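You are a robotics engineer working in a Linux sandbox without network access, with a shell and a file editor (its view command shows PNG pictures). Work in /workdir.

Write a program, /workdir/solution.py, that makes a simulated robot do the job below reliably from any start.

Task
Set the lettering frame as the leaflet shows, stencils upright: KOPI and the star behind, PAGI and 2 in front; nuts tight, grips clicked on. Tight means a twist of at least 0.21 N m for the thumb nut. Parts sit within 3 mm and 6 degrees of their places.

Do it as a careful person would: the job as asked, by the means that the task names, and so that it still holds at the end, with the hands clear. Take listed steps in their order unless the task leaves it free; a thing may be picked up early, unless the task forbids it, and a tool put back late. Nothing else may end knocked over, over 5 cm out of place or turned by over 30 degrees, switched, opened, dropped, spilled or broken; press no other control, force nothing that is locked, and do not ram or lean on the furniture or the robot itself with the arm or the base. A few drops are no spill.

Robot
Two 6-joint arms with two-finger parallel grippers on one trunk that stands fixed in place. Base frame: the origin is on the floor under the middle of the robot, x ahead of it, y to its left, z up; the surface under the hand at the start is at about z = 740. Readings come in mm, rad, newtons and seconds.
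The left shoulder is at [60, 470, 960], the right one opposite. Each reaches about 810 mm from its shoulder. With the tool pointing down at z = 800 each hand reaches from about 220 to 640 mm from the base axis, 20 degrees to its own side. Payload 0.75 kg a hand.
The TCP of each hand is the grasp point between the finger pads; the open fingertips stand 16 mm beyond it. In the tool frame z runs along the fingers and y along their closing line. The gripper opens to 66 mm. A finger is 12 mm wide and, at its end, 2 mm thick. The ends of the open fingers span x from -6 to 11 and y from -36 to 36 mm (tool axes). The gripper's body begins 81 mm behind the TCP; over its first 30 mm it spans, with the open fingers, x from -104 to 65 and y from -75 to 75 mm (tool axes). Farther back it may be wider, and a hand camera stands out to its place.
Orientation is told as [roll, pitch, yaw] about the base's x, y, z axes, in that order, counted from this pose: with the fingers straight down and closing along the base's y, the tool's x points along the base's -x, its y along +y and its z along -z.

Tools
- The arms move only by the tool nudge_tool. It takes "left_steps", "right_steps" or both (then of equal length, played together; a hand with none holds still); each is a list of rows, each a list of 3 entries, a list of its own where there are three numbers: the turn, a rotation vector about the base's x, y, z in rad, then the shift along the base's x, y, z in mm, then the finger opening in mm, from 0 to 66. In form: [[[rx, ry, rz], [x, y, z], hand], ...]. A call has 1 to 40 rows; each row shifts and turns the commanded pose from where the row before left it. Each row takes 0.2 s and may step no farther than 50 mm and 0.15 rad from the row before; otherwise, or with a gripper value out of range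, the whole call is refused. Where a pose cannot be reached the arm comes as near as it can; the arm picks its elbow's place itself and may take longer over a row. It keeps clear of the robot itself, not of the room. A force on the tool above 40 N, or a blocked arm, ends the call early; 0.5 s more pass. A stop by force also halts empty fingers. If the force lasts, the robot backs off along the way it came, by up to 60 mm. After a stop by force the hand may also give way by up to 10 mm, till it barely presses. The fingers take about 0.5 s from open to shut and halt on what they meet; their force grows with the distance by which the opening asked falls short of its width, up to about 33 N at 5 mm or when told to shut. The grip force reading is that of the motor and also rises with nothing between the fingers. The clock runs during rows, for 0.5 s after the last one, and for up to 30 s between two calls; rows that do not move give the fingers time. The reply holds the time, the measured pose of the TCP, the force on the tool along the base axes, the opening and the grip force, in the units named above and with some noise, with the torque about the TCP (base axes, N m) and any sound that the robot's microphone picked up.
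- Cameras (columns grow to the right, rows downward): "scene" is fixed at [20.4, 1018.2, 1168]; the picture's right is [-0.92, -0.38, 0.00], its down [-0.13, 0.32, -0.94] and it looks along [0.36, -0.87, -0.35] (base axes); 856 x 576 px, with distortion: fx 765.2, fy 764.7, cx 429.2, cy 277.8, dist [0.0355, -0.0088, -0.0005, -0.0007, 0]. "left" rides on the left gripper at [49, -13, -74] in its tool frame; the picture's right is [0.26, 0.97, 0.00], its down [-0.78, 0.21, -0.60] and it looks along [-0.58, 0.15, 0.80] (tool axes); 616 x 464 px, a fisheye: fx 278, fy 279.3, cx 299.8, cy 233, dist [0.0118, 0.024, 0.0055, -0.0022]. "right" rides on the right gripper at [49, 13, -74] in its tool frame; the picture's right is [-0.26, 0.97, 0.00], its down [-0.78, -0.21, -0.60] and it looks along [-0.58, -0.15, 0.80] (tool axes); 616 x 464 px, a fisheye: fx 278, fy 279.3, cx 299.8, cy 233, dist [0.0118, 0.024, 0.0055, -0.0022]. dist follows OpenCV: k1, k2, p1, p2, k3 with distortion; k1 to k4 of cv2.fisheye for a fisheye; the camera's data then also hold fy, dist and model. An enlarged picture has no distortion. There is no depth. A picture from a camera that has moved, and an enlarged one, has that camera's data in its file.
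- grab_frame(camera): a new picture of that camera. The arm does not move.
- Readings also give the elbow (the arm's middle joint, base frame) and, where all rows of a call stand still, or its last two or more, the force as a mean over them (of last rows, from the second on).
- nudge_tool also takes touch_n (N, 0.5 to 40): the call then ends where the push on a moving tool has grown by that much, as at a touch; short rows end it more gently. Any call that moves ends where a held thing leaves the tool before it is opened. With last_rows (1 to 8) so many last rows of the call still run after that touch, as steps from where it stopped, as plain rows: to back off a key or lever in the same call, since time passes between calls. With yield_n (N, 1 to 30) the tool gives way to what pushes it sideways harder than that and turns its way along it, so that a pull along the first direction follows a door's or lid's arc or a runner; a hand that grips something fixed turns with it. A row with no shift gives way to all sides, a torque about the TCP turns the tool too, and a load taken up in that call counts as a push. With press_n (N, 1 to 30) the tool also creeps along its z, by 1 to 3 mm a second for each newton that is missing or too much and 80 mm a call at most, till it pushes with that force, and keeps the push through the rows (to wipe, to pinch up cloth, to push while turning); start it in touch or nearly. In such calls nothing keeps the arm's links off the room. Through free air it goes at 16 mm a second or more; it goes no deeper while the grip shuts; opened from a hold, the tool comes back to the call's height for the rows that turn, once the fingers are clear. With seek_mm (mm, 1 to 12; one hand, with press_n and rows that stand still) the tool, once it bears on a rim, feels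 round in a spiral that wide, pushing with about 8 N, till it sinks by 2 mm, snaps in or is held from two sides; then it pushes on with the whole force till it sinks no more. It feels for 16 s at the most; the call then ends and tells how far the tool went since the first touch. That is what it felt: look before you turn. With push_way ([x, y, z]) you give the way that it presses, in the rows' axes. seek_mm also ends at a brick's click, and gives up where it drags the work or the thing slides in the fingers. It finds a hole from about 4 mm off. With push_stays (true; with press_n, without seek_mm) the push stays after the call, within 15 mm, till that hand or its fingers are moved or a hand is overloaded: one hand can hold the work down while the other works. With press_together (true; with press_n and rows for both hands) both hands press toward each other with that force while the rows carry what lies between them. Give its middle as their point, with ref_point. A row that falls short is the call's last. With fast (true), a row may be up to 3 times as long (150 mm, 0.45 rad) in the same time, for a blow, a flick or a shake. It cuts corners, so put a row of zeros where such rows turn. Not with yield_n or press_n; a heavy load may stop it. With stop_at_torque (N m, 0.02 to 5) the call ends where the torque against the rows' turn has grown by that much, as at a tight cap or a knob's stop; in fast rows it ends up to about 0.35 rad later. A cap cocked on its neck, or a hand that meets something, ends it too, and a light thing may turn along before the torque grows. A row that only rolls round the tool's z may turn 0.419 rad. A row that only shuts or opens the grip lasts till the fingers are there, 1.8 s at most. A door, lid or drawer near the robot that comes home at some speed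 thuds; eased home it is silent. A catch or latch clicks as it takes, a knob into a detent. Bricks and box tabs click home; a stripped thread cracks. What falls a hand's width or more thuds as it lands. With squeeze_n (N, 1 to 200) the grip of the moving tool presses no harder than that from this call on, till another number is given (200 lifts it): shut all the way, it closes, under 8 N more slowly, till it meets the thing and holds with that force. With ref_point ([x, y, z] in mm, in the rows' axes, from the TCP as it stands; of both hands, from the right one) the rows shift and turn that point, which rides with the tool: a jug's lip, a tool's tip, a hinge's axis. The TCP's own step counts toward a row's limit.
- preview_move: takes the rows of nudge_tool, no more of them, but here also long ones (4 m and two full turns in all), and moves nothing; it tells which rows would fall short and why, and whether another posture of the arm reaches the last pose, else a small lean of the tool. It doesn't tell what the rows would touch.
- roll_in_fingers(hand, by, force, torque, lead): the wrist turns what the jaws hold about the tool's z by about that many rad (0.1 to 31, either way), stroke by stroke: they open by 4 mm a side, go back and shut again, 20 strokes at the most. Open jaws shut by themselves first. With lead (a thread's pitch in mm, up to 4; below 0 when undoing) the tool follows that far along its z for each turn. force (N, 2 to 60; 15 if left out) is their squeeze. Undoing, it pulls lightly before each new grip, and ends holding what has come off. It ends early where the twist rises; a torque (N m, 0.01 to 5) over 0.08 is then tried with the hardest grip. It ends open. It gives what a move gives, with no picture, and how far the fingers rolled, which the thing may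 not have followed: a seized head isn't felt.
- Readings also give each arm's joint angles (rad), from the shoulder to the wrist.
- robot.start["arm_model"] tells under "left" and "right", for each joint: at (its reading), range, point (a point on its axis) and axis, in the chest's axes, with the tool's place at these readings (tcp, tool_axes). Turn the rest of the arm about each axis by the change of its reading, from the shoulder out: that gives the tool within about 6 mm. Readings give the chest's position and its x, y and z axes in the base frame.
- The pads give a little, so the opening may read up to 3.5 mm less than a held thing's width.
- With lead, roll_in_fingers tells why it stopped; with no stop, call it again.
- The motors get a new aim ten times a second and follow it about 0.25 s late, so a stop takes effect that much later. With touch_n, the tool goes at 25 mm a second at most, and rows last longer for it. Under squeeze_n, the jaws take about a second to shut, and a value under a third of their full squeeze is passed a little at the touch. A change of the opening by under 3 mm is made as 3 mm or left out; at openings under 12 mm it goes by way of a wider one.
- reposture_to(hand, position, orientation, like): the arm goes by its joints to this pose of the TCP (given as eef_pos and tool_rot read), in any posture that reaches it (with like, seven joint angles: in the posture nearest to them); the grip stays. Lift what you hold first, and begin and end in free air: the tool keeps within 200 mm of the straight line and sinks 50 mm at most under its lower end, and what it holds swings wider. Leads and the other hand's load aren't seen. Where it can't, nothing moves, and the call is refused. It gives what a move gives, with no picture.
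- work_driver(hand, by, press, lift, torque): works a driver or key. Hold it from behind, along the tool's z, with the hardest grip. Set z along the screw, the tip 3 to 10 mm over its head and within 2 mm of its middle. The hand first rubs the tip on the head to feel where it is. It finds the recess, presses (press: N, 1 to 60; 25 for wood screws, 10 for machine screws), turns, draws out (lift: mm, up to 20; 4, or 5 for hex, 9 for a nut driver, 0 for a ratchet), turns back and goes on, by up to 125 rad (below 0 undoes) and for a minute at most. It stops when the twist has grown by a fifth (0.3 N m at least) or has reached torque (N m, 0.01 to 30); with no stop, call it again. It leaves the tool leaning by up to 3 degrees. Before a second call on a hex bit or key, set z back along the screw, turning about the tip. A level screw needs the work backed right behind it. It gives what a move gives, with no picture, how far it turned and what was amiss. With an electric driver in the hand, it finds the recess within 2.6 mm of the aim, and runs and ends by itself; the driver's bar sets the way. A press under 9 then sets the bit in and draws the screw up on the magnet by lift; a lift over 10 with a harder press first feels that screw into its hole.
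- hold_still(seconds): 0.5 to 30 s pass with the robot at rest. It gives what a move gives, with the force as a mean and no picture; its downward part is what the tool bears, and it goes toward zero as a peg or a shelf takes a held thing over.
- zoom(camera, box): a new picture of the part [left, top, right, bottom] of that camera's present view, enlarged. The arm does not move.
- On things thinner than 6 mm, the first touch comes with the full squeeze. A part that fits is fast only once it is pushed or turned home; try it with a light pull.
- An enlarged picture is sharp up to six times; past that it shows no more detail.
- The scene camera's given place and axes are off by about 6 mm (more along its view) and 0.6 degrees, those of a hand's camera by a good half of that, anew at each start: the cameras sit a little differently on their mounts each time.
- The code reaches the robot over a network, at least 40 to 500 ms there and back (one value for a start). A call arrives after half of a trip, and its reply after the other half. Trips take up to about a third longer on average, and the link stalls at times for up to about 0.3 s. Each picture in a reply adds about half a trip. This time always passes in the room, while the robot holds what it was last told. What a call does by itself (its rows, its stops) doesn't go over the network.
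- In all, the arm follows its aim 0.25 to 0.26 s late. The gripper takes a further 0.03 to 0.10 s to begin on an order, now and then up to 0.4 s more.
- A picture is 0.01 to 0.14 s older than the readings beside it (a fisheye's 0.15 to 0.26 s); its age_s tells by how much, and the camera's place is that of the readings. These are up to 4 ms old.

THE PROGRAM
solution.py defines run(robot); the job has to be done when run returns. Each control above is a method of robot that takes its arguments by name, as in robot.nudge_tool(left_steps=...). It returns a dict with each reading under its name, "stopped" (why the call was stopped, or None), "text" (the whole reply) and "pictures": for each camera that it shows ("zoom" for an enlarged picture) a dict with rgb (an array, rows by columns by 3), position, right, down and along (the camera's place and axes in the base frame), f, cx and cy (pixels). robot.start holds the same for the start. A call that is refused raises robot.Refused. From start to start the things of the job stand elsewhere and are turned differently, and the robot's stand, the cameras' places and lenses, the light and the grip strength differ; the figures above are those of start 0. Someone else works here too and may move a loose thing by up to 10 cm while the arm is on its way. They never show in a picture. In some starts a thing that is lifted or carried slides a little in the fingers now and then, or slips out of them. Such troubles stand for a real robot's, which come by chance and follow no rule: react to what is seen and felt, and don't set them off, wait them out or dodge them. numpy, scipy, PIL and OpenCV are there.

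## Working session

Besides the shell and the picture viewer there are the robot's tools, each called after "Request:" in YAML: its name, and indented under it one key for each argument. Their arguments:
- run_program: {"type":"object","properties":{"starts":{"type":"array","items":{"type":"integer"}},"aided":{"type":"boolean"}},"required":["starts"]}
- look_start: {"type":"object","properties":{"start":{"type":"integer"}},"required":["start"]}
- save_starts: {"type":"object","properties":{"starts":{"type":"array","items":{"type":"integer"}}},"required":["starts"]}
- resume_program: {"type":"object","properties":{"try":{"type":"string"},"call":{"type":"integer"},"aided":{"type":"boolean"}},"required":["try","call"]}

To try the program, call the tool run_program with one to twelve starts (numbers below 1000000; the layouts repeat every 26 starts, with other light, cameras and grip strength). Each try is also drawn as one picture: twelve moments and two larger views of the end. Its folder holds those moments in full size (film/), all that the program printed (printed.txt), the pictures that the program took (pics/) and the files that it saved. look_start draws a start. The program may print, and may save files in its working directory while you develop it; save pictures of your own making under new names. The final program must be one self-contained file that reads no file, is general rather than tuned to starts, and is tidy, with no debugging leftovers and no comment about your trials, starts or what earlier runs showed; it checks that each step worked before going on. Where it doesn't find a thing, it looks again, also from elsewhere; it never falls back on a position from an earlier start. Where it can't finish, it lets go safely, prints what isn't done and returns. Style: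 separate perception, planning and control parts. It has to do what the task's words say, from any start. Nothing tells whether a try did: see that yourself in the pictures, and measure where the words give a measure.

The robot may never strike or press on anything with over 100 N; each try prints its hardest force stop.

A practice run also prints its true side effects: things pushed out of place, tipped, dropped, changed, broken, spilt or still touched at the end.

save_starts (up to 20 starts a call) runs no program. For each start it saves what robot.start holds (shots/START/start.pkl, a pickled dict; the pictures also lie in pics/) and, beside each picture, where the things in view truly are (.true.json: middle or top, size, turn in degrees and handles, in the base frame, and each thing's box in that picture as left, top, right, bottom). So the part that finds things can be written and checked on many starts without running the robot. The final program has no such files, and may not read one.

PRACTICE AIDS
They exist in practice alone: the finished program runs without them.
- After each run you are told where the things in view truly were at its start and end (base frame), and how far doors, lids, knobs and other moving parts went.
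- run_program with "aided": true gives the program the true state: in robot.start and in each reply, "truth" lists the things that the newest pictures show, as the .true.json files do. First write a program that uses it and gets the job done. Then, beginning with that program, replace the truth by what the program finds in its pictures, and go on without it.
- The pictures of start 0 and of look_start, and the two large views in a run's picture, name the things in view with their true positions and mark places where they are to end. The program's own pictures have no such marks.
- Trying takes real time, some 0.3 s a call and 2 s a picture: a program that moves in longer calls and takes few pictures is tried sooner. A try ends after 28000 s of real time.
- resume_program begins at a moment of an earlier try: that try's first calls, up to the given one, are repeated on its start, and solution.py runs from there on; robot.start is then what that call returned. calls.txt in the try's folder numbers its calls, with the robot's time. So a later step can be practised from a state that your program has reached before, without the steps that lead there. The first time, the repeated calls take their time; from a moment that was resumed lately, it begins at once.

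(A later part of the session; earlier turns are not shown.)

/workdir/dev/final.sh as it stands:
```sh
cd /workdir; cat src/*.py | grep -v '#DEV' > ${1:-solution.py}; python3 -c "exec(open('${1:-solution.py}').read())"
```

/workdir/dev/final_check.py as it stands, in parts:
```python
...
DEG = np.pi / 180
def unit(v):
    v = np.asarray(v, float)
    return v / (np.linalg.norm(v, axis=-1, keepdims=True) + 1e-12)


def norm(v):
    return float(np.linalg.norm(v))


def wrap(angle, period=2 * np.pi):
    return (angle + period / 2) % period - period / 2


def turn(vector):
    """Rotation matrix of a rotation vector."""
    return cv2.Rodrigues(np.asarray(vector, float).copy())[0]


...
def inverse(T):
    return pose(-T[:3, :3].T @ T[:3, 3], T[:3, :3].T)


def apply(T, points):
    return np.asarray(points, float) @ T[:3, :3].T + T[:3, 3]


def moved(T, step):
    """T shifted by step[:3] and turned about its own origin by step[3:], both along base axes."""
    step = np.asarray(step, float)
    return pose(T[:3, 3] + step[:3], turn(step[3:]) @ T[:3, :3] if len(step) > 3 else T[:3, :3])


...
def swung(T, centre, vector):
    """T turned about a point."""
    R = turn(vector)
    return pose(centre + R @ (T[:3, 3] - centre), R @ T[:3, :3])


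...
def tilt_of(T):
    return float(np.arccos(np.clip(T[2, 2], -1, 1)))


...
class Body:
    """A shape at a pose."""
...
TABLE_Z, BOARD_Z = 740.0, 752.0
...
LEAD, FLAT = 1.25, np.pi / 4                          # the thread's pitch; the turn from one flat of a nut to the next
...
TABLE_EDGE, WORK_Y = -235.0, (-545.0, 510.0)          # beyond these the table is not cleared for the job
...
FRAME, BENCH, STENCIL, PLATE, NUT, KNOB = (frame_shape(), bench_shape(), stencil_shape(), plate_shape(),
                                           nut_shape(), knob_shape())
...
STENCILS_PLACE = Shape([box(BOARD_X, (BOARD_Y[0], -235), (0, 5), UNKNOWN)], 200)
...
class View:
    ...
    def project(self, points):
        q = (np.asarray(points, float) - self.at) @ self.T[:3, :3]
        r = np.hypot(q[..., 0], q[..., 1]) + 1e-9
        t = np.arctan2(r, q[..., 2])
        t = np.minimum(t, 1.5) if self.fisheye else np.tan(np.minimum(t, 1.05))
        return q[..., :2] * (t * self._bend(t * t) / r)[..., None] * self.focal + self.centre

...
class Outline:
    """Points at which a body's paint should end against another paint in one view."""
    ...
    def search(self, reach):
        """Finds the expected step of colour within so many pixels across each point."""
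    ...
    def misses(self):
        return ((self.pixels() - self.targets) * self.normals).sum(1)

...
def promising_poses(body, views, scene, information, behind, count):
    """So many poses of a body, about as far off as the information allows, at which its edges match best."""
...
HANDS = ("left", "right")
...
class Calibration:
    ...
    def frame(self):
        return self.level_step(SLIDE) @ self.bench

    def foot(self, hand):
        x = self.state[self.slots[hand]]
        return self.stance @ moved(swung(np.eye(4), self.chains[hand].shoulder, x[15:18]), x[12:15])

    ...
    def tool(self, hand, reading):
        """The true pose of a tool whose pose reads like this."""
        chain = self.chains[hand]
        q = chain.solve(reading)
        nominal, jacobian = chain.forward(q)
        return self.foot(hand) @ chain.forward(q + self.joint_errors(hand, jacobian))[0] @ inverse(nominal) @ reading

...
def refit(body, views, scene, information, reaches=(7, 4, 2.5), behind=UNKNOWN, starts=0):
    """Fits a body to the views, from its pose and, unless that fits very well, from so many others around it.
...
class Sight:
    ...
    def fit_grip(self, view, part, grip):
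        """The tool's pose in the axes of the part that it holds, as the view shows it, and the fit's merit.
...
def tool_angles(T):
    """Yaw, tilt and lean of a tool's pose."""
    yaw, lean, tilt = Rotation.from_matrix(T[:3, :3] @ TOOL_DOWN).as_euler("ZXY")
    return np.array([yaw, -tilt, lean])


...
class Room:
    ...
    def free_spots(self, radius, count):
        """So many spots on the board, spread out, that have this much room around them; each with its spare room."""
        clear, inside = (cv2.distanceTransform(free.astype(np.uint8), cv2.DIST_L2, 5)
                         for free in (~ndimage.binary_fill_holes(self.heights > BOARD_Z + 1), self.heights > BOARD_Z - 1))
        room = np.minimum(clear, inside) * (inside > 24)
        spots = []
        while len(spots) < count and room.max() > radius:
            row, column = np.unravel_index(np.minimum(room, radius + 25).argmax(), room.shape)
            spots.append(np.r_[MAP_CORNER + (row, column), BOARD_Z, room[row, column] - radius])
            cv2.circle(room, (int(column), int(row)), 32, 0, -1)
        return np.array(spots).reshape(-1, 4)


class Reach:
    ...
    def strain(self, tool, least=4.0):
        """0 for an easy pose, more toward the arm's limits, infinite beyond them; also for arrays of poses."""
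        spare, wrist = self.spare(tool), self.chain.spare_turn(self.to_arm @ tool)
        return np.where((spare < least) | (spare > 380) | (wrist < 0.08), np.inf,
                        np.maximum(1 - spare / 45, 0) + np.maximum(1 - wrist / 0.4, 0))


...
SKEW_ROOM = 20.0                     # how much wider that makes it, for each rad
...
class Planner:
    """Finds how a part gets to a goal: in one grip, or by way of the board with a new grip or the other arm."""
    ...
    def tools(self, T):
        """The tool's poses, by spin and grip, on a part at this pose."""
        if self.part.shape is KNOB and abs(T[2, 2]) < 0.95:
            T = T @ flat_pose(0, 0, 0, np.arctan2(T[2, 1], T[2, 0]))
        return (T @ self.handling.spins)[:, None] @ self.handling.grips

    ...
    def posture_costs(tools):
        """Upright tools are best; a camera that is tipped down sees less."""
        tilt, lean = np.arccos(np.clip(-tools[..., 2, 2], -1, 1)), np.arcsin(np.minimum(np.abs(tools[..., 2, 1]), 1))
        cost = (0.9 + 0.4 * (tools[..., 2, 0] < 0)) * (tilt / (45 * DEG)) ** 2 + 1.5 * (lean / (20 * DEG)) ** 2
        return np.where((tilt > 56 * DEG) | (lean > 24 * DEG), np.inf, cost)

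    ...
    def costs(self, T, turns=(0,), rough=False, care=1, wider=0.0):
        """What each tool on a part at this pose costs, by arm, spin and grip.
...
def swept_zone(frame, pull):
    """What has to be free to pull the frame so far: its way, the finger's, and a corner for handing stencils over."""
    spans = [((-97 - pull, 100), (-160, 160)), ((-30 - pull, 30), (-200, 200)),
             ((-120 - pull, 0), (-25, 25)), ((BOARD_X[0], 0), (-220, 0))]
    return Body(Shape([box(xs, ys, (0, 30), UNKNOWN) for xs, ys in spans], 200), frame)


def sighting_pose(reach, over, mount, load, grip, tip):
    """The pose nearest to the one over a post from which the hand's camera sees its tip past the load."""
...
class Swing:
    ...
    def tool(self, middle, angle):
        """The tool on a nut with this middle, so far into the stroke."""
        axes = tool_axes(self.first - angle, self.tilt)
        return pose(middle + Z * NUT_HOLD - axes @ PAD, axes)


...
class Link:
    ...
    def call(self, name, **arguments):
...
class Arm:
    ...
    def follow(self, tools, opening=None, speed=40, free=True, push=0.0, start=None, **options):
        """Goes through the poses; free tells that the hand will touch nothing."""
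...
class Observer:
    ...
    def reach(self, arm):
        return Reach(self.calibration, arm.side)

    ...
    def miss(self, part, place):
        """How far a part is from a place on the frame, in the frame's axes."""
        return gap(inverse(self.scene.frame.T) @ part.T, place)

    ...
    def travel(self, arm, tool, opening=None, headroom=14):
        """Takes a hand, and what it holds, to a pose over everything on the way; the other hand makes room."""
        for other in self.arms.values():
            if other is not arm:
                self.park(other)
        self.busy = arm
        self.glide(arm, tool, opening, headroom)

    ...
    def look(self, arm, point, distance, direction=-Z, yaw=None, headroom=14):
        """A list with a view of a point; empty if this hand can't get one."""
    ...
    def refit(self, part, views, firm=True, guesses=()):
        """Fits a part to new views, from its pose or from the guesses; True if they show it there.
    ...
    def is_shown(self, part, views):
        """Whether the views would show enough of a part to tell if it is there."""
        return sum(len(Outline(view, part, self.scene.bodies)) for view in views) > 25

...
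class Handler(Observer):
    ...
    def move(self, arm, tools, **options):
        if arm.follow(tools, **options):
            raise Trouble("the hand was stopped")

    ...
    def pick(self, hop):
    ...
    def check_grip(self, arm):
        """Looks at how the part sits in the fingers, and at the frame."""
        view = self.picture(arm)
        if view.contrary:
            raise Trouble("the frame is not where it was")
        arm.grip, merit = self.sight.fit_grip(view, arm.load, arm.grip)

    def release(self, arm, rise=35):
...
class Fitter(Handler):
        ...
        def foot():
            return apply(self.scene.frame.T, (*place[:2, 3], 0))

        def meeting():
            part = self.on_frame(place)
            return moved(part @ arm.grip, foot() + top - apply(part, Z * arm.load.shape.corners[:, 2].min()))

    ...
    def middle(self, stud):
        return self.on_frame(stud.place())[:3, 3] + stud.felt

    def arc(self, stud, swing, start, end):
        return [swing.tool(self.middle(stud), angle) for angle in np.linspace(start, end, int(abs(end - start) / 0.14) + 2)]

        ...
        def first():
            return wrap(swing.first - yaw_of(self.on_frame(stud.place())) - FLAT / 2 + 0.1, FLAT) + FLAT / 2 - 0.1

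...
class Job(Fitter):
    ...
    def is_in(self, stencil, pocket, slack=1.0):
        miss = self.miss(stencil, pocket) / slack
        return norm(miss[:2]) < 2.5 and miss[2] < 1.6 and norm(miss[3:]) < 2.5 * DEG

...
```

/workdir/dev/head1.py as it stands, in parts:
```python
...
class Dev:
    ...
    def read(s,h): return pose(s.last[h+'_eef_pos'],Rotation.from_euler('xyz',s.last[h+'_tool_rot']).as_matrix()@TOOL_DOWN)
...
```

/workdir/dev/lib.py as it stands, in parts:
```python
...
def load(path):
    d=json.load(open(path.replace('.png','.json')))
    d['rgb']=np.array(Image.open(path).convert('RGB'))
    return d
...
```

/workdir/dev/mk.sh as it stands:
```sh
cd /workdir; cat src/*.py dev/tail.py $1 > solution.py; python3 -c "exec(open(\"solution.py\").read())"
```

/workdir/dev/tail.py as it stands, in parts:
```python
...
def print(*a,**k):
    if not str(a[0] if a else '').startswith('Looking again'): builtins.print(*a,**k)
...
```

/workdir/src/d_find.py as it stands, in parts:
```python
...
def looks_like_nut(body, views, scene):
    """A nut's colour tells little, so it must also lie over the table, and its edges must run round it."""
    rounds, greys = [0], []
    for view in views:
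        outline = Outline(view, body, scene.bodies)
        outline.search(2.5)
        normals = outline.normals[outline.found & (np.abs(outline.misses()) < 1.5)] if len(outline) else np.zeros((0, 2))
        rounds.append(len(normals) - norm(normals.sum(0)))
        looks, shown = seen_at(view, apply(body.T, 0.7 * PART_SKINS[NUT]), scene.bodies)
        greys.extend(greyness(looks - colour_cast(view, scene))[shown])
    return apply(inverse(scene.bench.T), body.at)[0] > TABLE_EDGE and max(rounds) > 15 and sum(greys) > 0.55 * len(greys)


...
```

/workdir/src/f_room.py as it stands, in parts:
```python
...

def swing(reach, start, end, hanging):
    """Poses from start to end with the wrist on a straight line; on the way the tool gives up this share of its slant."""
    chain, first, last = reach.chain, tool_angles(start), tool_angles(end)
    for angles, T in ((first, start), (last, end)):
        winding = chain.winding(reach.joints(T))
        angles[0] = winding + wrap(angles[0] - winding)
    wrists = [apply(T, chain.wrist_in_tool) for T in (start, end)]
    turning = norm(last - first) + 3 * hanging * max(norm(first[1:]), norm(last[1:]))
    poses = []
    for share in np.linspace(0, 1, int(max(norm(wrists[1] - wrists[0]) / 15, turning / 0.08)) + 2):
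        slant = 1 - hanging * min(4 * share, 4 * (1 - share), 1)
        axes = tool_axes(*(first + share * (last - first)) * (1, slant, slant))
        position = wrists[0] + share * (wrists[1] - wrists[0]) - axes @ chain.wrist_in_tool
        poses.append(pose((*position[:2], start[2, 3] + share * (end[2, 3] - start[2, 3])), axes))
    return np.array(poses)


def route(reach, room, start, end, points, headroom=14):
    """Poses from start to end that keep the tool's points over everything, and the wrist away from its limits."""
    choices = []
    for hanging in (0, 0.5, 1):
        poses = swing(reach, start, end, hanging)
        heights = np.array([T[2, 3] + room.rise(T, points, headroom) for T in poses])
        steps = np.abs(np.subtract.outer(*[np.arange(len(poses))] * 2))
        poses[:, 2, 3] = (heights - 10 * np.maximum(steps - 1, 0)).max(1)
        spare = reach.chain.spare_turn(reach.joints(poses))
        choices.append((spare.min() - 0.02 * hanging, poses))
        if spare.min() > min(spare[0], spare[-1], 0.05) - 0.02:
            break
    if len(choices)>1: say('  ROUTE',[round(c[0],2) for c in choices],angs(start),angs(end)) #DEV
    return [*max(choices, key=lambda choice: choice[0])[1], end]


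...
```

```bash
cd /workdir && sh dev/final.sh dev/final_check.py && wc -l dev/final_check.py && awk 'length>125{print FILENAME": "FNR": "length}' dev/final_check.py | wc -l; awk 'length>120' dev/final_check.py | wc -l; python3 - <<'E'
import ast,re,collections
s=open('/workdir/dev/final_check.py').read();t=ast.parse(s)
uses=collections.Counter()
for n in ast.walk(t):
    if isinstance(n,ast.Name) and isinstance(n.ctx,ast.Load): uses[n.id]+=1
    if isinstance(n,ast.Attribute) and isinstance(n.ctx,ast.Load): uses[n.attr]+=1
defs=set()
for n in ast.walk(t):
    if isinstance(n,(ast.FunctionDef,ast.ClassDef)): defs.add(n.name)
    if isinstance(n,ast.Name) and isinstance(n.ctx,ast.Store): defs.add(n.id)
    if isinstance(n,ast.Attribute) and isinstance(n.ctx,ast.Store): defs.add(n.attr)
    if isinstance(n,(ast.Import,ast.ImportFrom)):
        for a in n.names: defs.add(a.asname or a.name)
print('unused',[d for d in sorted(defs) if not uses[d] and not d.startswith('__')])
for f in ast.walk(t):
    if isinstance(f,ast.FunctionDef):
        L={n.id for n in ast.walk(f) if isinstance(n,ast.Name) and isinstance(n.ctx,ast.Load)}
        S={n.id for n in ast.walk(f) if isinstance(n,ast.Name) and isinstance(n.ctx,ast.Store)}|{a.arg for a in f.args.args}
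        u=S-L-{'_','self'}
        if u: print(f.name,u)
print([l for l in s.splitlines() if re.search(r'\b(start \d|trial[s ]|run \d|debug|open\(|pickle|say\()',l)][:20])
E
awk 'length>120{print FNR": "$0}' dev/final_check.py
```

```text
3224 dev/final_check.py
8
36
unused ['_', 'on_level', 'run']
check_grip {'merit'}
['    """For each trial placing of the outlines\' points, how much of the expected steps is there."""', '    trials = np.array(list(itertools.product(grid, grid, rolls))) @ view.T[:3, :3].T', '    pixels = view.project(np.einsum("nj,tjk->tnk", points, Rotation.from_rotvec(trials).as_matrix()) + view.at)', '    scores = edge_scores(outlines, pixels, blur) * (1 - 0.1 * (trials ** 2).sum(1) / angle ** 2)', '    view.T = moved(view.T, np.r_[0, 0, 0, trials[scores.argmax()]])', '        trials = []', '                trials.append((scores.max(), moved(body.T, shifts[scores.argmax()])))', '        for _, T in sorted(trials, key=lambda trial: -trial[0])[:12 if group or shape is KNOB else 4]:']
952:         fits += map(fit_from, promising_poses(Body(body.shape, expected[0]), views, scene.bodies, information, behind, starts))
1008:         normals = outline.normals[outline.found & (np.abs(outline.misses()) < 1.5)] if len(outline) else np.zeros((0, 2))
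1012:     return apply(inverse(scene.bench.T), body.at)[0] > TABLE_EDGE and max(rounds) > 15 and sum(greys) > 0.55 * len(greys)
1019:             and all(norm(body.at - part.at) > 0.8 * body.shape.radius for part in scene.parts if part.shape is body.shape)
1045:         if sum(merit > 0.66 for merit in merits.values()) == count or hints.max() < (0.008 if shape is STENCIL else 0.18):
1127:     """The sign and the turn of its top, if a close view clearly shows others than an upright stencil is taken to have."""
1137:     """Deals out their own and the spare names to the loose stencils, and turns their x axes to the tops of the signs."""
1337:         outer, inner = (view.sample(view.blurred(1.0), view.project(points + shifts + side * across)) for side in (1, -1))
1535:                          for free in (~ndimage.binary_fill_holes(self.heights > BOARD_Z + 1), self.heights > BOARD_Z - 1))
1565:                         np.interp(spare, (0, 16, 45), (3, 0.65, 0)) + np.interp(wrist, (0.08, 0.16, 0.4), (1.6, 0.6, 0)))
1569:     """Poses from start to end with the wrist on a straight line; on the way the tool gives up this share of its slant."""
1609:         cost = 3 * norm(axes @ ray - unit(direction)) + 0.3 * abs(wrap(heading_angle - (azimuth if yaw is None else yaw)))
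1774:         """Poses at which the part may stand till it is needed: on the board to the left, or else on the table before it."""
1792:                 cost = self.costs(turned, wider=SKEW_ROOM * abs(skew)) + np.where(self.handling.central, 4 * abs(skew), np.inf)
1796:                 costs[HANDS.index(hop.side)] += 1.5 * (np.abs(tools[..., :3, :3] - hop.pick[:3, :3]).max((-1, -2)) < 0.25)
1845:     costs = np.array([reach.strain(tools) + reach.strain(onward @ tools) for reach in reaches]) + Planner.posture_costs(tools)
2008:         self.covariance = np.diag(np.r_[3, 3, 4, np.array([10, 10, 5, 1, 4, 2, 1, 1.5, 1, 5, 5, 6, 3, 2, 4, 2]) * 1e-3] ** 2)
2014:         joints = np.c_[np.diag(self.way), np.diag(wrist)[:, 1:3], upper, np.diag(jacobian[2] / 200 - 2.5 * wrist)[:, 1:5]]
2116:             stopped = self.link.call("nudge_tool", **{self.side + "_steps": rows[first:first + 40]}, **options)["stopped"]
2306:         for arm in sorted(self.arms.values(), key=lambda arm: norm(arm.chain.shoulder - point) - 120 * (arm is self.busy)):
2307:             views = self.look(arm, point, distance, slant * unit((point - arm.chain.shoulder) * (1, 1, 0)) - Z, None, headroom)
2347:                 views += self.look(arm, apply(self.scene.frame.T, (*np.add(place, shift), 8)), distance, direction, None, 50)
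2585:         """Lays the part in the hand where it was taken; a nut or grip, which could roll off an edge, goes on the open board."""
2676:         self.travel(arm, sighting_pose(arm.reach, moved(meeting(), 20 * Z), mount, arm.load.shape, arm.grip, foot() + top))
2706:                 likely = np.exp(-0.5 * ((grid - ray * np.clip(landed[2], -2, 2) / ray[2])[..., :2] ** 2).sum(-1) / 1.2 ** 2)
2718:         arm.follow([swung(tool, middle, -Z * angle) for angle in np.linspace(0, FLAT, 6)], speed=25, free=False, push=3.5)
2751:         return [swing.tool(self.middle(stud), angle) for angle in np.linspace(start, end, int(abs(end - start) / 0.14) + 2)]
2760:         probes = [Body(NUT, pose(nut[:3, 3] if view.placed else before, nut[:3, :3] @ turn(Z * yaw))) for yaw in (0, FLAT / 2)]
2774:         """Brings the open fingers to a nut's flats near the start of the swing; returns how far into the swing that is."""
2787:             self.move(arm, self.arc(stud, swing, wrap(swing.first - tool_angles(arm.tool)[0] - np.pi / 2) + np.pi / 2, first()))
2794:         """Shuts the fingers on a nut's flats; if the strokes have worked the frame away, drags it back by the nut first."""
2990:                 room = Room(self.scene, zone, swept_zone(self.origin, self.pull), Body(STENCILS_PLACE, self.scene.bench.T))
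3083:             if self.is_shown(stencil, near) and not (self.refit(stencil, near, False) and self.is_in(stencil, pocket, 2)):
3087:         """Fills a row from the pocket that is hardest to reach on; one that can't be filled yet waits for the others."""
3090:         todo.sort(key=lambda item: -min(norm(self.on_frame(item[1])[:3, 3] - arm.chain.shoulder) for arm in self.arms.values()))
3129:             return norm(miss[:2]) < 4 and miss[2] < 2 and tilt_of(plate.T) < 2 * DEG and abs(wrap(miss[5], np.pi)) < 2 * DEG
```

```bash
cd /workdir && cp dev/final_check.py /tmp/before.py && grep -n -B1 -A6 "def on_level" src/*.py; python3 - <<'E'
import glob
R=[
('fits += map(fit_from, promising_poses(Body(body.shape, expected[0]), views, scene.bodies, information, behind, starts))',
 'fits += map(fit_from, promising_poses(Body(body.shape, expected[0]), views, scene.bodies,\n                                              information, behind, starts))'),
('''        outline = Outline(view, body, scene.bodies)
        outline.search(2.5)
        normals = outline.normals[outline.found & (np.abs(outline.misses()) < 1.5)] if len(outline) else np.zeros((0, 2))
        rounds.append(len(normals) - norm(normals.sum(0)))
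''','''        outline = Outline(view, body, scene.bodies)
        if len(outline):
            outline.search(2.5)
            normals = outline.normals[outline.found & (np.abs(outline.misses()) < 1.5)]
            rounds.append(len(normals) - norm(normals.sum(0)))
'''),
('return apply(inverse(scene.bench.T), body.at)[0] > TABLE_EDGE and max(rounds) > 15 and sum(greys) > 0.55 * len(greys)',
 'return (apply(inverse(scene.bench.T), body.at)[0] > TABLE_EDGE\n            and max(rounds) > 15 and sum(greys) > 0.55 * len(greys))'),
('0.8 * body.shape.radius for part in scene.parts if','0.8 * body.shape.radius\n                    for part in scene.parts if'),
('''        if sum(merit > 0.66 for merit in merits.values()) == count or hints.max() < (0.008 if shape is STENCIL else 0.18):''',
 '''        sure = sum(merit > 0.66 for merit in merits.values())
        if sure == count or hints.max() < (0.008 if shape is STENCIL else 0.18):'''),
('The sign and the turn of its top, if a close view clearly shows others than an upright stencil is taken to have.','The sign and the turn of its top, if a close view clearly shows others than the stencil is taken to have.'),
('Deals out their own and the spare names to the loose stencils, and turns their x axes to the tops of the signs.',"Deals out their own and the spare names to the loose stencils, and turns their x axes to the signs' tops."),
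('view.project(points + shifts + side * across)) for side in (1, -1))','view.project(points + shifts + side * across))\n                        for side in (1, -1))'),
('''        clear, inside = (cv2.distanceTransform(free.astype(np.uint8), cv2.DIST_L2, 5)
                         for free in (~ndimage.binary_fill_holes(self.heights > BOARD_Z + 1), self.heights > BOARD_Z - 1))''',
'''        clear, inside = (cv2.distanceTransform(free.astype(np.uint8), cv2.DIST_L2, 5) for free in
                         (~ndimage.binary_fill_holes(self.heights > BOARD_Z + 1), self.heights > BOARD_Z - 1))'''),
('(3, 0.65, 0)) + np.interp(wrist','(3, 0.65, 0))\n                        + np.interp(wrist'),
('Poses from start to end with the wrist on a straight line; on the way the tool gives up this share of its slant.','Poses from start to end with the wrist on a straight line; midway the tool gives up this share of its slant.'),
('cost = 3 * norm(axes @ ray - unit(direction)) + 0.3 * abs(wrap(heading_angle - (azimuth if yaw is None else yaw)))',
 'cost = (3 * norm(axes @ ray - unit(direction))\n                + 0.3 * abs(wrap(heading_angle - (azimuth if yaw is None else yaw))))'),
('Poses at which the part may stand till it is needed: on the board to the left, or else on the table before it.','Poses at which the part may wait: on the board to the left, or else on the table before it.'),
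('cost = self.costs(turned, wider=SKEW_ROOM * abs(skew)) + np.where(self.handling.central, 4 * abs(skew), np.inf)',
 'cost = (self.costs(turned, wider=SKEW_ROOM * abs(skew))\n                        + np.where(self.handling.central, 4 * abs(skew), np.inf))'),
('''                costs[HANDS.index(hop.side)] += 1.5 * (np.abs(tools[..., :3, :3] - hop.pick[:3, :3]).max((-1, -2)) < 0.25)''',
'''                alike = np.abs(tools[..., :3, :3] - hop.pick[:3, :3]).max((-1, -2)) < 0.25
                costs[HANDS.index(hop.side)] += 1.5 * alike'''),
('costs = np.array([reach.strain(tools) + reach.strain(onward @ tools) for reach in reaches]) + Planner.posture_costs(tools)',
 'costs = (np.array([reach.strain(tools) + reach.strain(onward @ tools) for reach in reaches])\n             + Planner.posture_costs(tools))'),
('''        self.covariance = np.diag(np.r_[3, 3, 4, np.array([10, 10, 5, 1, 4, 2, 1, 1.5, 1, 5, 5, 6, 3, 2, 4, 2]) * 1e-3] ** 2)''',
'''        doubts = np.r_[3, 3, 4, np.array([10, 10, 5, 1, 4, 2, 1, 1.5, 1, 5, 5, 6, 3, 2, 4, 2]) * 1e-3]
        self.covariance = np.diag(doubts ** 2)'''),
('np.diag(wrist)[:, 1:3], upper, np.diag(jacobian','np.diag(wrist)[:, 1:3], upper,\n                       np.diag(jacobian'),
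('''            stopped = self.link.call("nudge_tool", **{self.side + "_steps": rows[first:first + 40]}, **options)["stopped"]''',
'''            steps = {self.side + "_steps": rows[first:first + 40]}
            stopped = self.link.call("nudge_tool", **steps, **options)["stopped"]'''),
('''        for arm in sorted(self.arms.values(), key=lambda arm: norm(arm.chain.shoulder - point) - 120 * (arm is self.busy)):
            views = self.look(arm, point, distance, slant * unit((point - arm.chain.shoulder) * (1, 1, 0)) - Z, None, headroom)
''','''        for arm in sorted(self.arms.values(), key=lambda a: norm(a.chain.shoulder - point) - 120 * (a is self.busy)):
            direction = slant * unit((point - arm.chain.shoulder) * (1, 1, 0)) - Z
            views = self.look(arm, point, distance, direction, None, headroom)
'''),
('''                views += self.look(arm, apply(self.scene.frame.T, (*np.add(place, shift), 8)), distance, direction, None, 50)''',
'''                point = apply(self.scene.frame.T, (*np.add(place, shift), 8))
                views += self.look(arm, point, distance, direction, None, 50)'''),
('Lays the part in the hand where it was taken; a nut or grip, which could roll off an edge, goes on the open board.','Lays the part in the hand where it was taken; a nut or grip, which could roll off, on the open board.'),
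('''        self.travel(arm, sighting_pose(arm.reach, moved(meeting(), 20 * Z), mount, arm.load.shape, arm.grip, foot() + top))''',
'''        above = moved(meeting(), 20 * Z)
        self.travel(arm, sighting_pose(arm.reach, above, mount, arm.load.shape, arm.grip, foot() + top))'''),
('''                likely = np.exp(-0.5 * ((grid - ray * np.clip(landed[2], -2, 2) / ray[2])[..., :2] ** 2).sum(-1) / 1.2 ** 2)
                likely += 0.02
''','''                seen = ray * np.clip(landed[2], -2, 2) / ray[2]
                likely = np.exp(-0.5 * ((grid - seen)[..., :2] ** 2).sum(-1) / 1.2 ** 2) + 0.02
'''),
('''        arm.follow([swung(tool, middle, -Z * angle) for angle in np.linspace(0, FLAT, 6)], speed=25, free=False, push=3.5)''',
'''        arc = [swung(tool, middle, -Z * angle) for angle in np.linspace(0, FLAT, 6)]
        arm.follow(arc, speed=25, free=False, push=3.5)'''),
('''        return [swing.tool(self.middle(stud), angle) for angle in np.linspace(start, end, int(abs(end - start) / 0.14) + 2)]''',
'''        angles = np.linspace(start, end, int(abs(end - start) / 0.14) + 2)
        return [swing.tool(self.middle(stud), angle) for angle in angles]'''),
('nut[:3, :3] @ turn(Z * yaw))) for yaw in (0, FLAT / 2)]','nut[:3, :3] @ turn(Z * yaw)))\n                  for yaw in (0, FLAT / 2)]'),
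("Brings the open fingers to a nut's flats near the start of the swing; returns how far into the swing that is.","Brings the open fingers to a nut's flats near the start of the swing; returns how far into it that is."),
('''            self.move(arm, self.arc(stud, swing, wrap(swing.first - tool_angles(arm.tool)[0] - np.pi / 2) + np.pi / 2, first()))''',
'''            now = wrap(swing.first - tool_angles(arm.tool)[0] - np.pi / 2) + np.pi / 2
            self.move(arm, self.arc(stud, swing, now, first()))'''),
("Shuts the fingers on a nut's flats; if the strokes have worked the frame away, drags it back by the nut first.","Shuts the fingers on a nut's flats; a frame that the strokes have worked away is first dragged back by it."),
('swept_zone(self.origin, self.pull), Body(STENCILS_PLACE','swept_zone(self.origin, self.pull),\n                            Body(STENCILS_PLACE'),
('''            if self.is_shown(stencil, near) and not (self.refit(stencil, near, False) and self.is_in(stencil, pocket, 2)):''',
'''            if self.is_shown(stencil, near) and not (self.refit(stencil, near, False)
                                                     and self.is_in(stencil, pocket, 2)):'''),
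("Fills a row from the pocket that is hardest to reach on; one that can't be filled yet waits for the others.","Fills a row, the farthest pocket first; one that can't be filled yet waits for the others."),
('- arm.chain.shoulder) for arm in self.arms.values()))\n        failures','- arm.chain.shoulder)\n                                        for arm in self.arms.values()))\n        failures'),
('return norm(miss[:2]) < 4 and miss[2] < 2 and tilt_of(plate.T) < 2 * DEG and abs(wrap(miss[5], np.pi)) < 2 * DEG',
 'return (norm(miss[:2]) < 4 and miss[2] < 2\n                    and tilt_of(plate.T) < 2 * DEG and abs(wrap(miss[5], np.pi)) < 2 * DEG)'),
('''        arm.grip, merit = self.sight.fit_grip(view, arm.load, arm.grip)
''','''        arm.grip, _ = self.sight.fit_grip(view, arm.load, arm.grip)
        merit=_ #DEV
'''),
('def swing(reach, start, end, hanging):','def straight_way(reach, start, end, hanging):'),
('poses = swing(reach, start, end, hanging)','poses = straight_way(reach, start, end, hanging)'),
]
F={f:open(f).read() for f in glob.glob('src/*.py')}
for a,b in R:
    n=sum(s.count(a) for s in F.values())
    if n!=1: print('COUNT',n,a[:70]);continue
    for f in F: F[f]=F[f].replace(a,b)
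import re
for f in F:
    F[f]=re.sub(r'    def on_level\(.*?\n\n(?=    def |\n)','',F[f],flags=re.S)
    open(f,'w').write(F[f])
E
sh dev/final.sh dev/final_check.py; awk 'length>120{print FNR": "$0}' dev/final_check.py; python3 - <<'E'
import ast,difflib
a,b=[ast.unparse(ast.parse(open(f).read())).splitlines() for f in ('/tmp/before.py','/workdir/dev/final_check.py')]
print('\n'.join(l[:170] for l in difflib.unified_diff(a,b,n=0,lineterm='') if not l.startswith('@@') and '"""' not in l))
E
```

```text
src/c_track.py-66-
src/c_track.py:67:    def on_level(self, pixels, z):
src/c_track.py-68-        """Where the rays through these pixels meet the level z."""
src/c_track.py-69-        rays = self.rays(pixels)
src/c_track.py-70-        return self.at + rays * ((z - self.at[2]) / np.minimum(rays[..., 2], -1e-3))[..., None]
src/c_track.py-71-
src/c_track.py-72-    def inside(self, pixels, margin=4):
src/c_track.py-73-        height, width = self.rgb.shape[:2]
--- 
+++ 
-
-    def on_level(self, pixels, z):
-        rays = self.rays(pixels)
-        return self.at + rays * ((z - self.at[2]) / np.minimum(rays[..., 2], -0.001))[..., None]
-        outline.search(2.5)
-        normals = outline.normals[outline.found & (np.abs(outline.misses()) < 1.5)] if len(outline) else np.zeros((0, 2))
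-        rounds.append(len(normals) - norm(normals.sum(0)))
+        if len(outline):
+            outline.search(2.5)
+            normals = outline.normals[outline.found & (np.abs(outline.misses()) < 1.5)]
+            rounds.append(len(normals) - norm(normals.sum(0)))
-        if sum((merit > 0.66 for merit in merits.values())) == count or hints.max() < (0.008 if shape is STENCIL else 0.18):
+        sure = sum((merit > 0.66 for merit in merits.values()))
+        if sure == count or hints.max() < (0.008 if shape is STENCIL else 0.18):
-def swing(reach, start, end, hanging):
+def straight_way(reach, start, end, hanging):
-        poses = swing(reach, start, end, hanging)
+        poses = straight_way(reach, start, end, hanging)
-                costs[HANDS.index(hop.side)] += 1.5 * (np.abs(tools[..., :3, :3] - hop.pick[:3, :3]).max((-1, -2)) < 0.25)
+                alike = np.abs(tools[..., :3, :3] - hop.pick[:3, :3]).max((-1, -2)) < 0.25
+                costs[HANDS.index(hop.side)] += 1.5 * alike
-        self.covariance = np.diag(np.r_[3, 3, 4, np.array([10, 10, 5, 1, 4, 2, 1, 1.5, 1, 5, 5, 6, 3, 2, 4, 2]) * 0.001] ** 2)
+        doubts = np.r_[3, 3, 4, np.array([10, 10, 5, 1, 4, 2, 1, 1.5, 1, 5, 5, 6, 3, 2, 4, 2]) * 0.001]
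+        self.covariance = np.diag(doubts ** 2)
-            stopped = self.link.call('nudge_tool', **{self.side + '_steps': rows[first:first + 40]}, **options)['stopped']
+            steps = {self.side + '_steps': rows[first:first + 40]}
+            stopped = self.link.call('nudge_tool', **steps, **options)['stopped']
-        for arm in sorted(self.arms.values(), key=lambda arm: norm(arm.chain.shoulder - point) - 120 * (arm is self.busy)):
-            views = self.look(arm, point, distance, slant * unit((point - arm.chain.shoulder) * (1, 1, 0)) - Z, None, headroom)
+        for arm in sorted(self.arms.values(), key=lambda a: norm(a.chain.shoulder - point) - 120 * (a is self.busy)):
+            direction = slant * unit((point - arm.chain.shoulder) * (1, 1, 0)) - Z
+            views = self.look(arm, point, distance, direction, None, headroom)
-                views += self.look(arm, apply(self.scene.frame.T, (*np.add(place, shift), 8)), distance, direction, None, 50)
+                point = apply(self.scene.frame.T, (*np.add(place, shift), 8))
+                views += self.look(arm, point, distance, direction, None, 50)
-        arm.grip, merit = self.sight.fit_grip(view, arm.load, arm.grip)
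+        arm.grip, _ = self.sight.fit_grip(view, arm.load, arm.grip)
-        self.travel(arm, sighting_pose(arm.reach, moved(meeting(), 20 * Z), mount, arm.load.shape, arm.grip, foot() + top))
+        above = moved(meeting(), 20 * Z)
+        self.travel(arm, sighting_pose(arm.reach, above, mount, arm.load.shape, arm.grip, foot() + top))
-                likely = np.exp(-0.5 * ((grid - ray * np.clip(landed[2], -2, 2) / ray[2])[..., :2] ** 2).sum(-1) / 1.2 ** 2)
-                likely += 0.02
+                seen = ray * np.clip(landed[2], -2, 2) / ray[2]
+                likely = np.exp(-0.5 * ((grid - seen)[..., :2] ** 2).sum(-1) / 1.2 ** 2) + 0.02
-        arm.follow([swung(tool, middle, -Z * angle) for angle in np.linspace(0, FLAT, 6)], speed=25, free=False, push=3.5)
+        arc = [swung(tool, middle, -Z * angle) for angle in np.linspace(0, FLAT, 6)]
+        arm.follow(arc, speed=25, free=False, push=3.5)
-        return [swing.tool(self.middle(stud), angle) for angle in np.linspace(start, end, int(abs(end - start) / 0.14) + 2)]
+        angles = np.linspace(start, end, int(abs(end - start) / 0.14) + 2)
+        return [swing.tool(self.middle(stud), angle) for angle in angles]
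-            self.move(arm, self.arc(stud, swing, wrap(swing.first - tool_angles(arm.tool)[0] - np.pi / 2) + np.pi / 2, first()))
+            now = wrap(swing.first - tool_angles(arm.tool)[0] - np.pi / 2) + np.pi / 2
+            self.move(arm, self.arc(stud, swing, now, first()))
```

```bash
cd /workdir && rm -rf dev/old/src_054 && cp -r src dev/old/src_054 && sh dev/mk.sh dev/full.py && df -h /workdir | tail -1
```

```text
/dev/vda        252G  5.8G   76G   8% /
```

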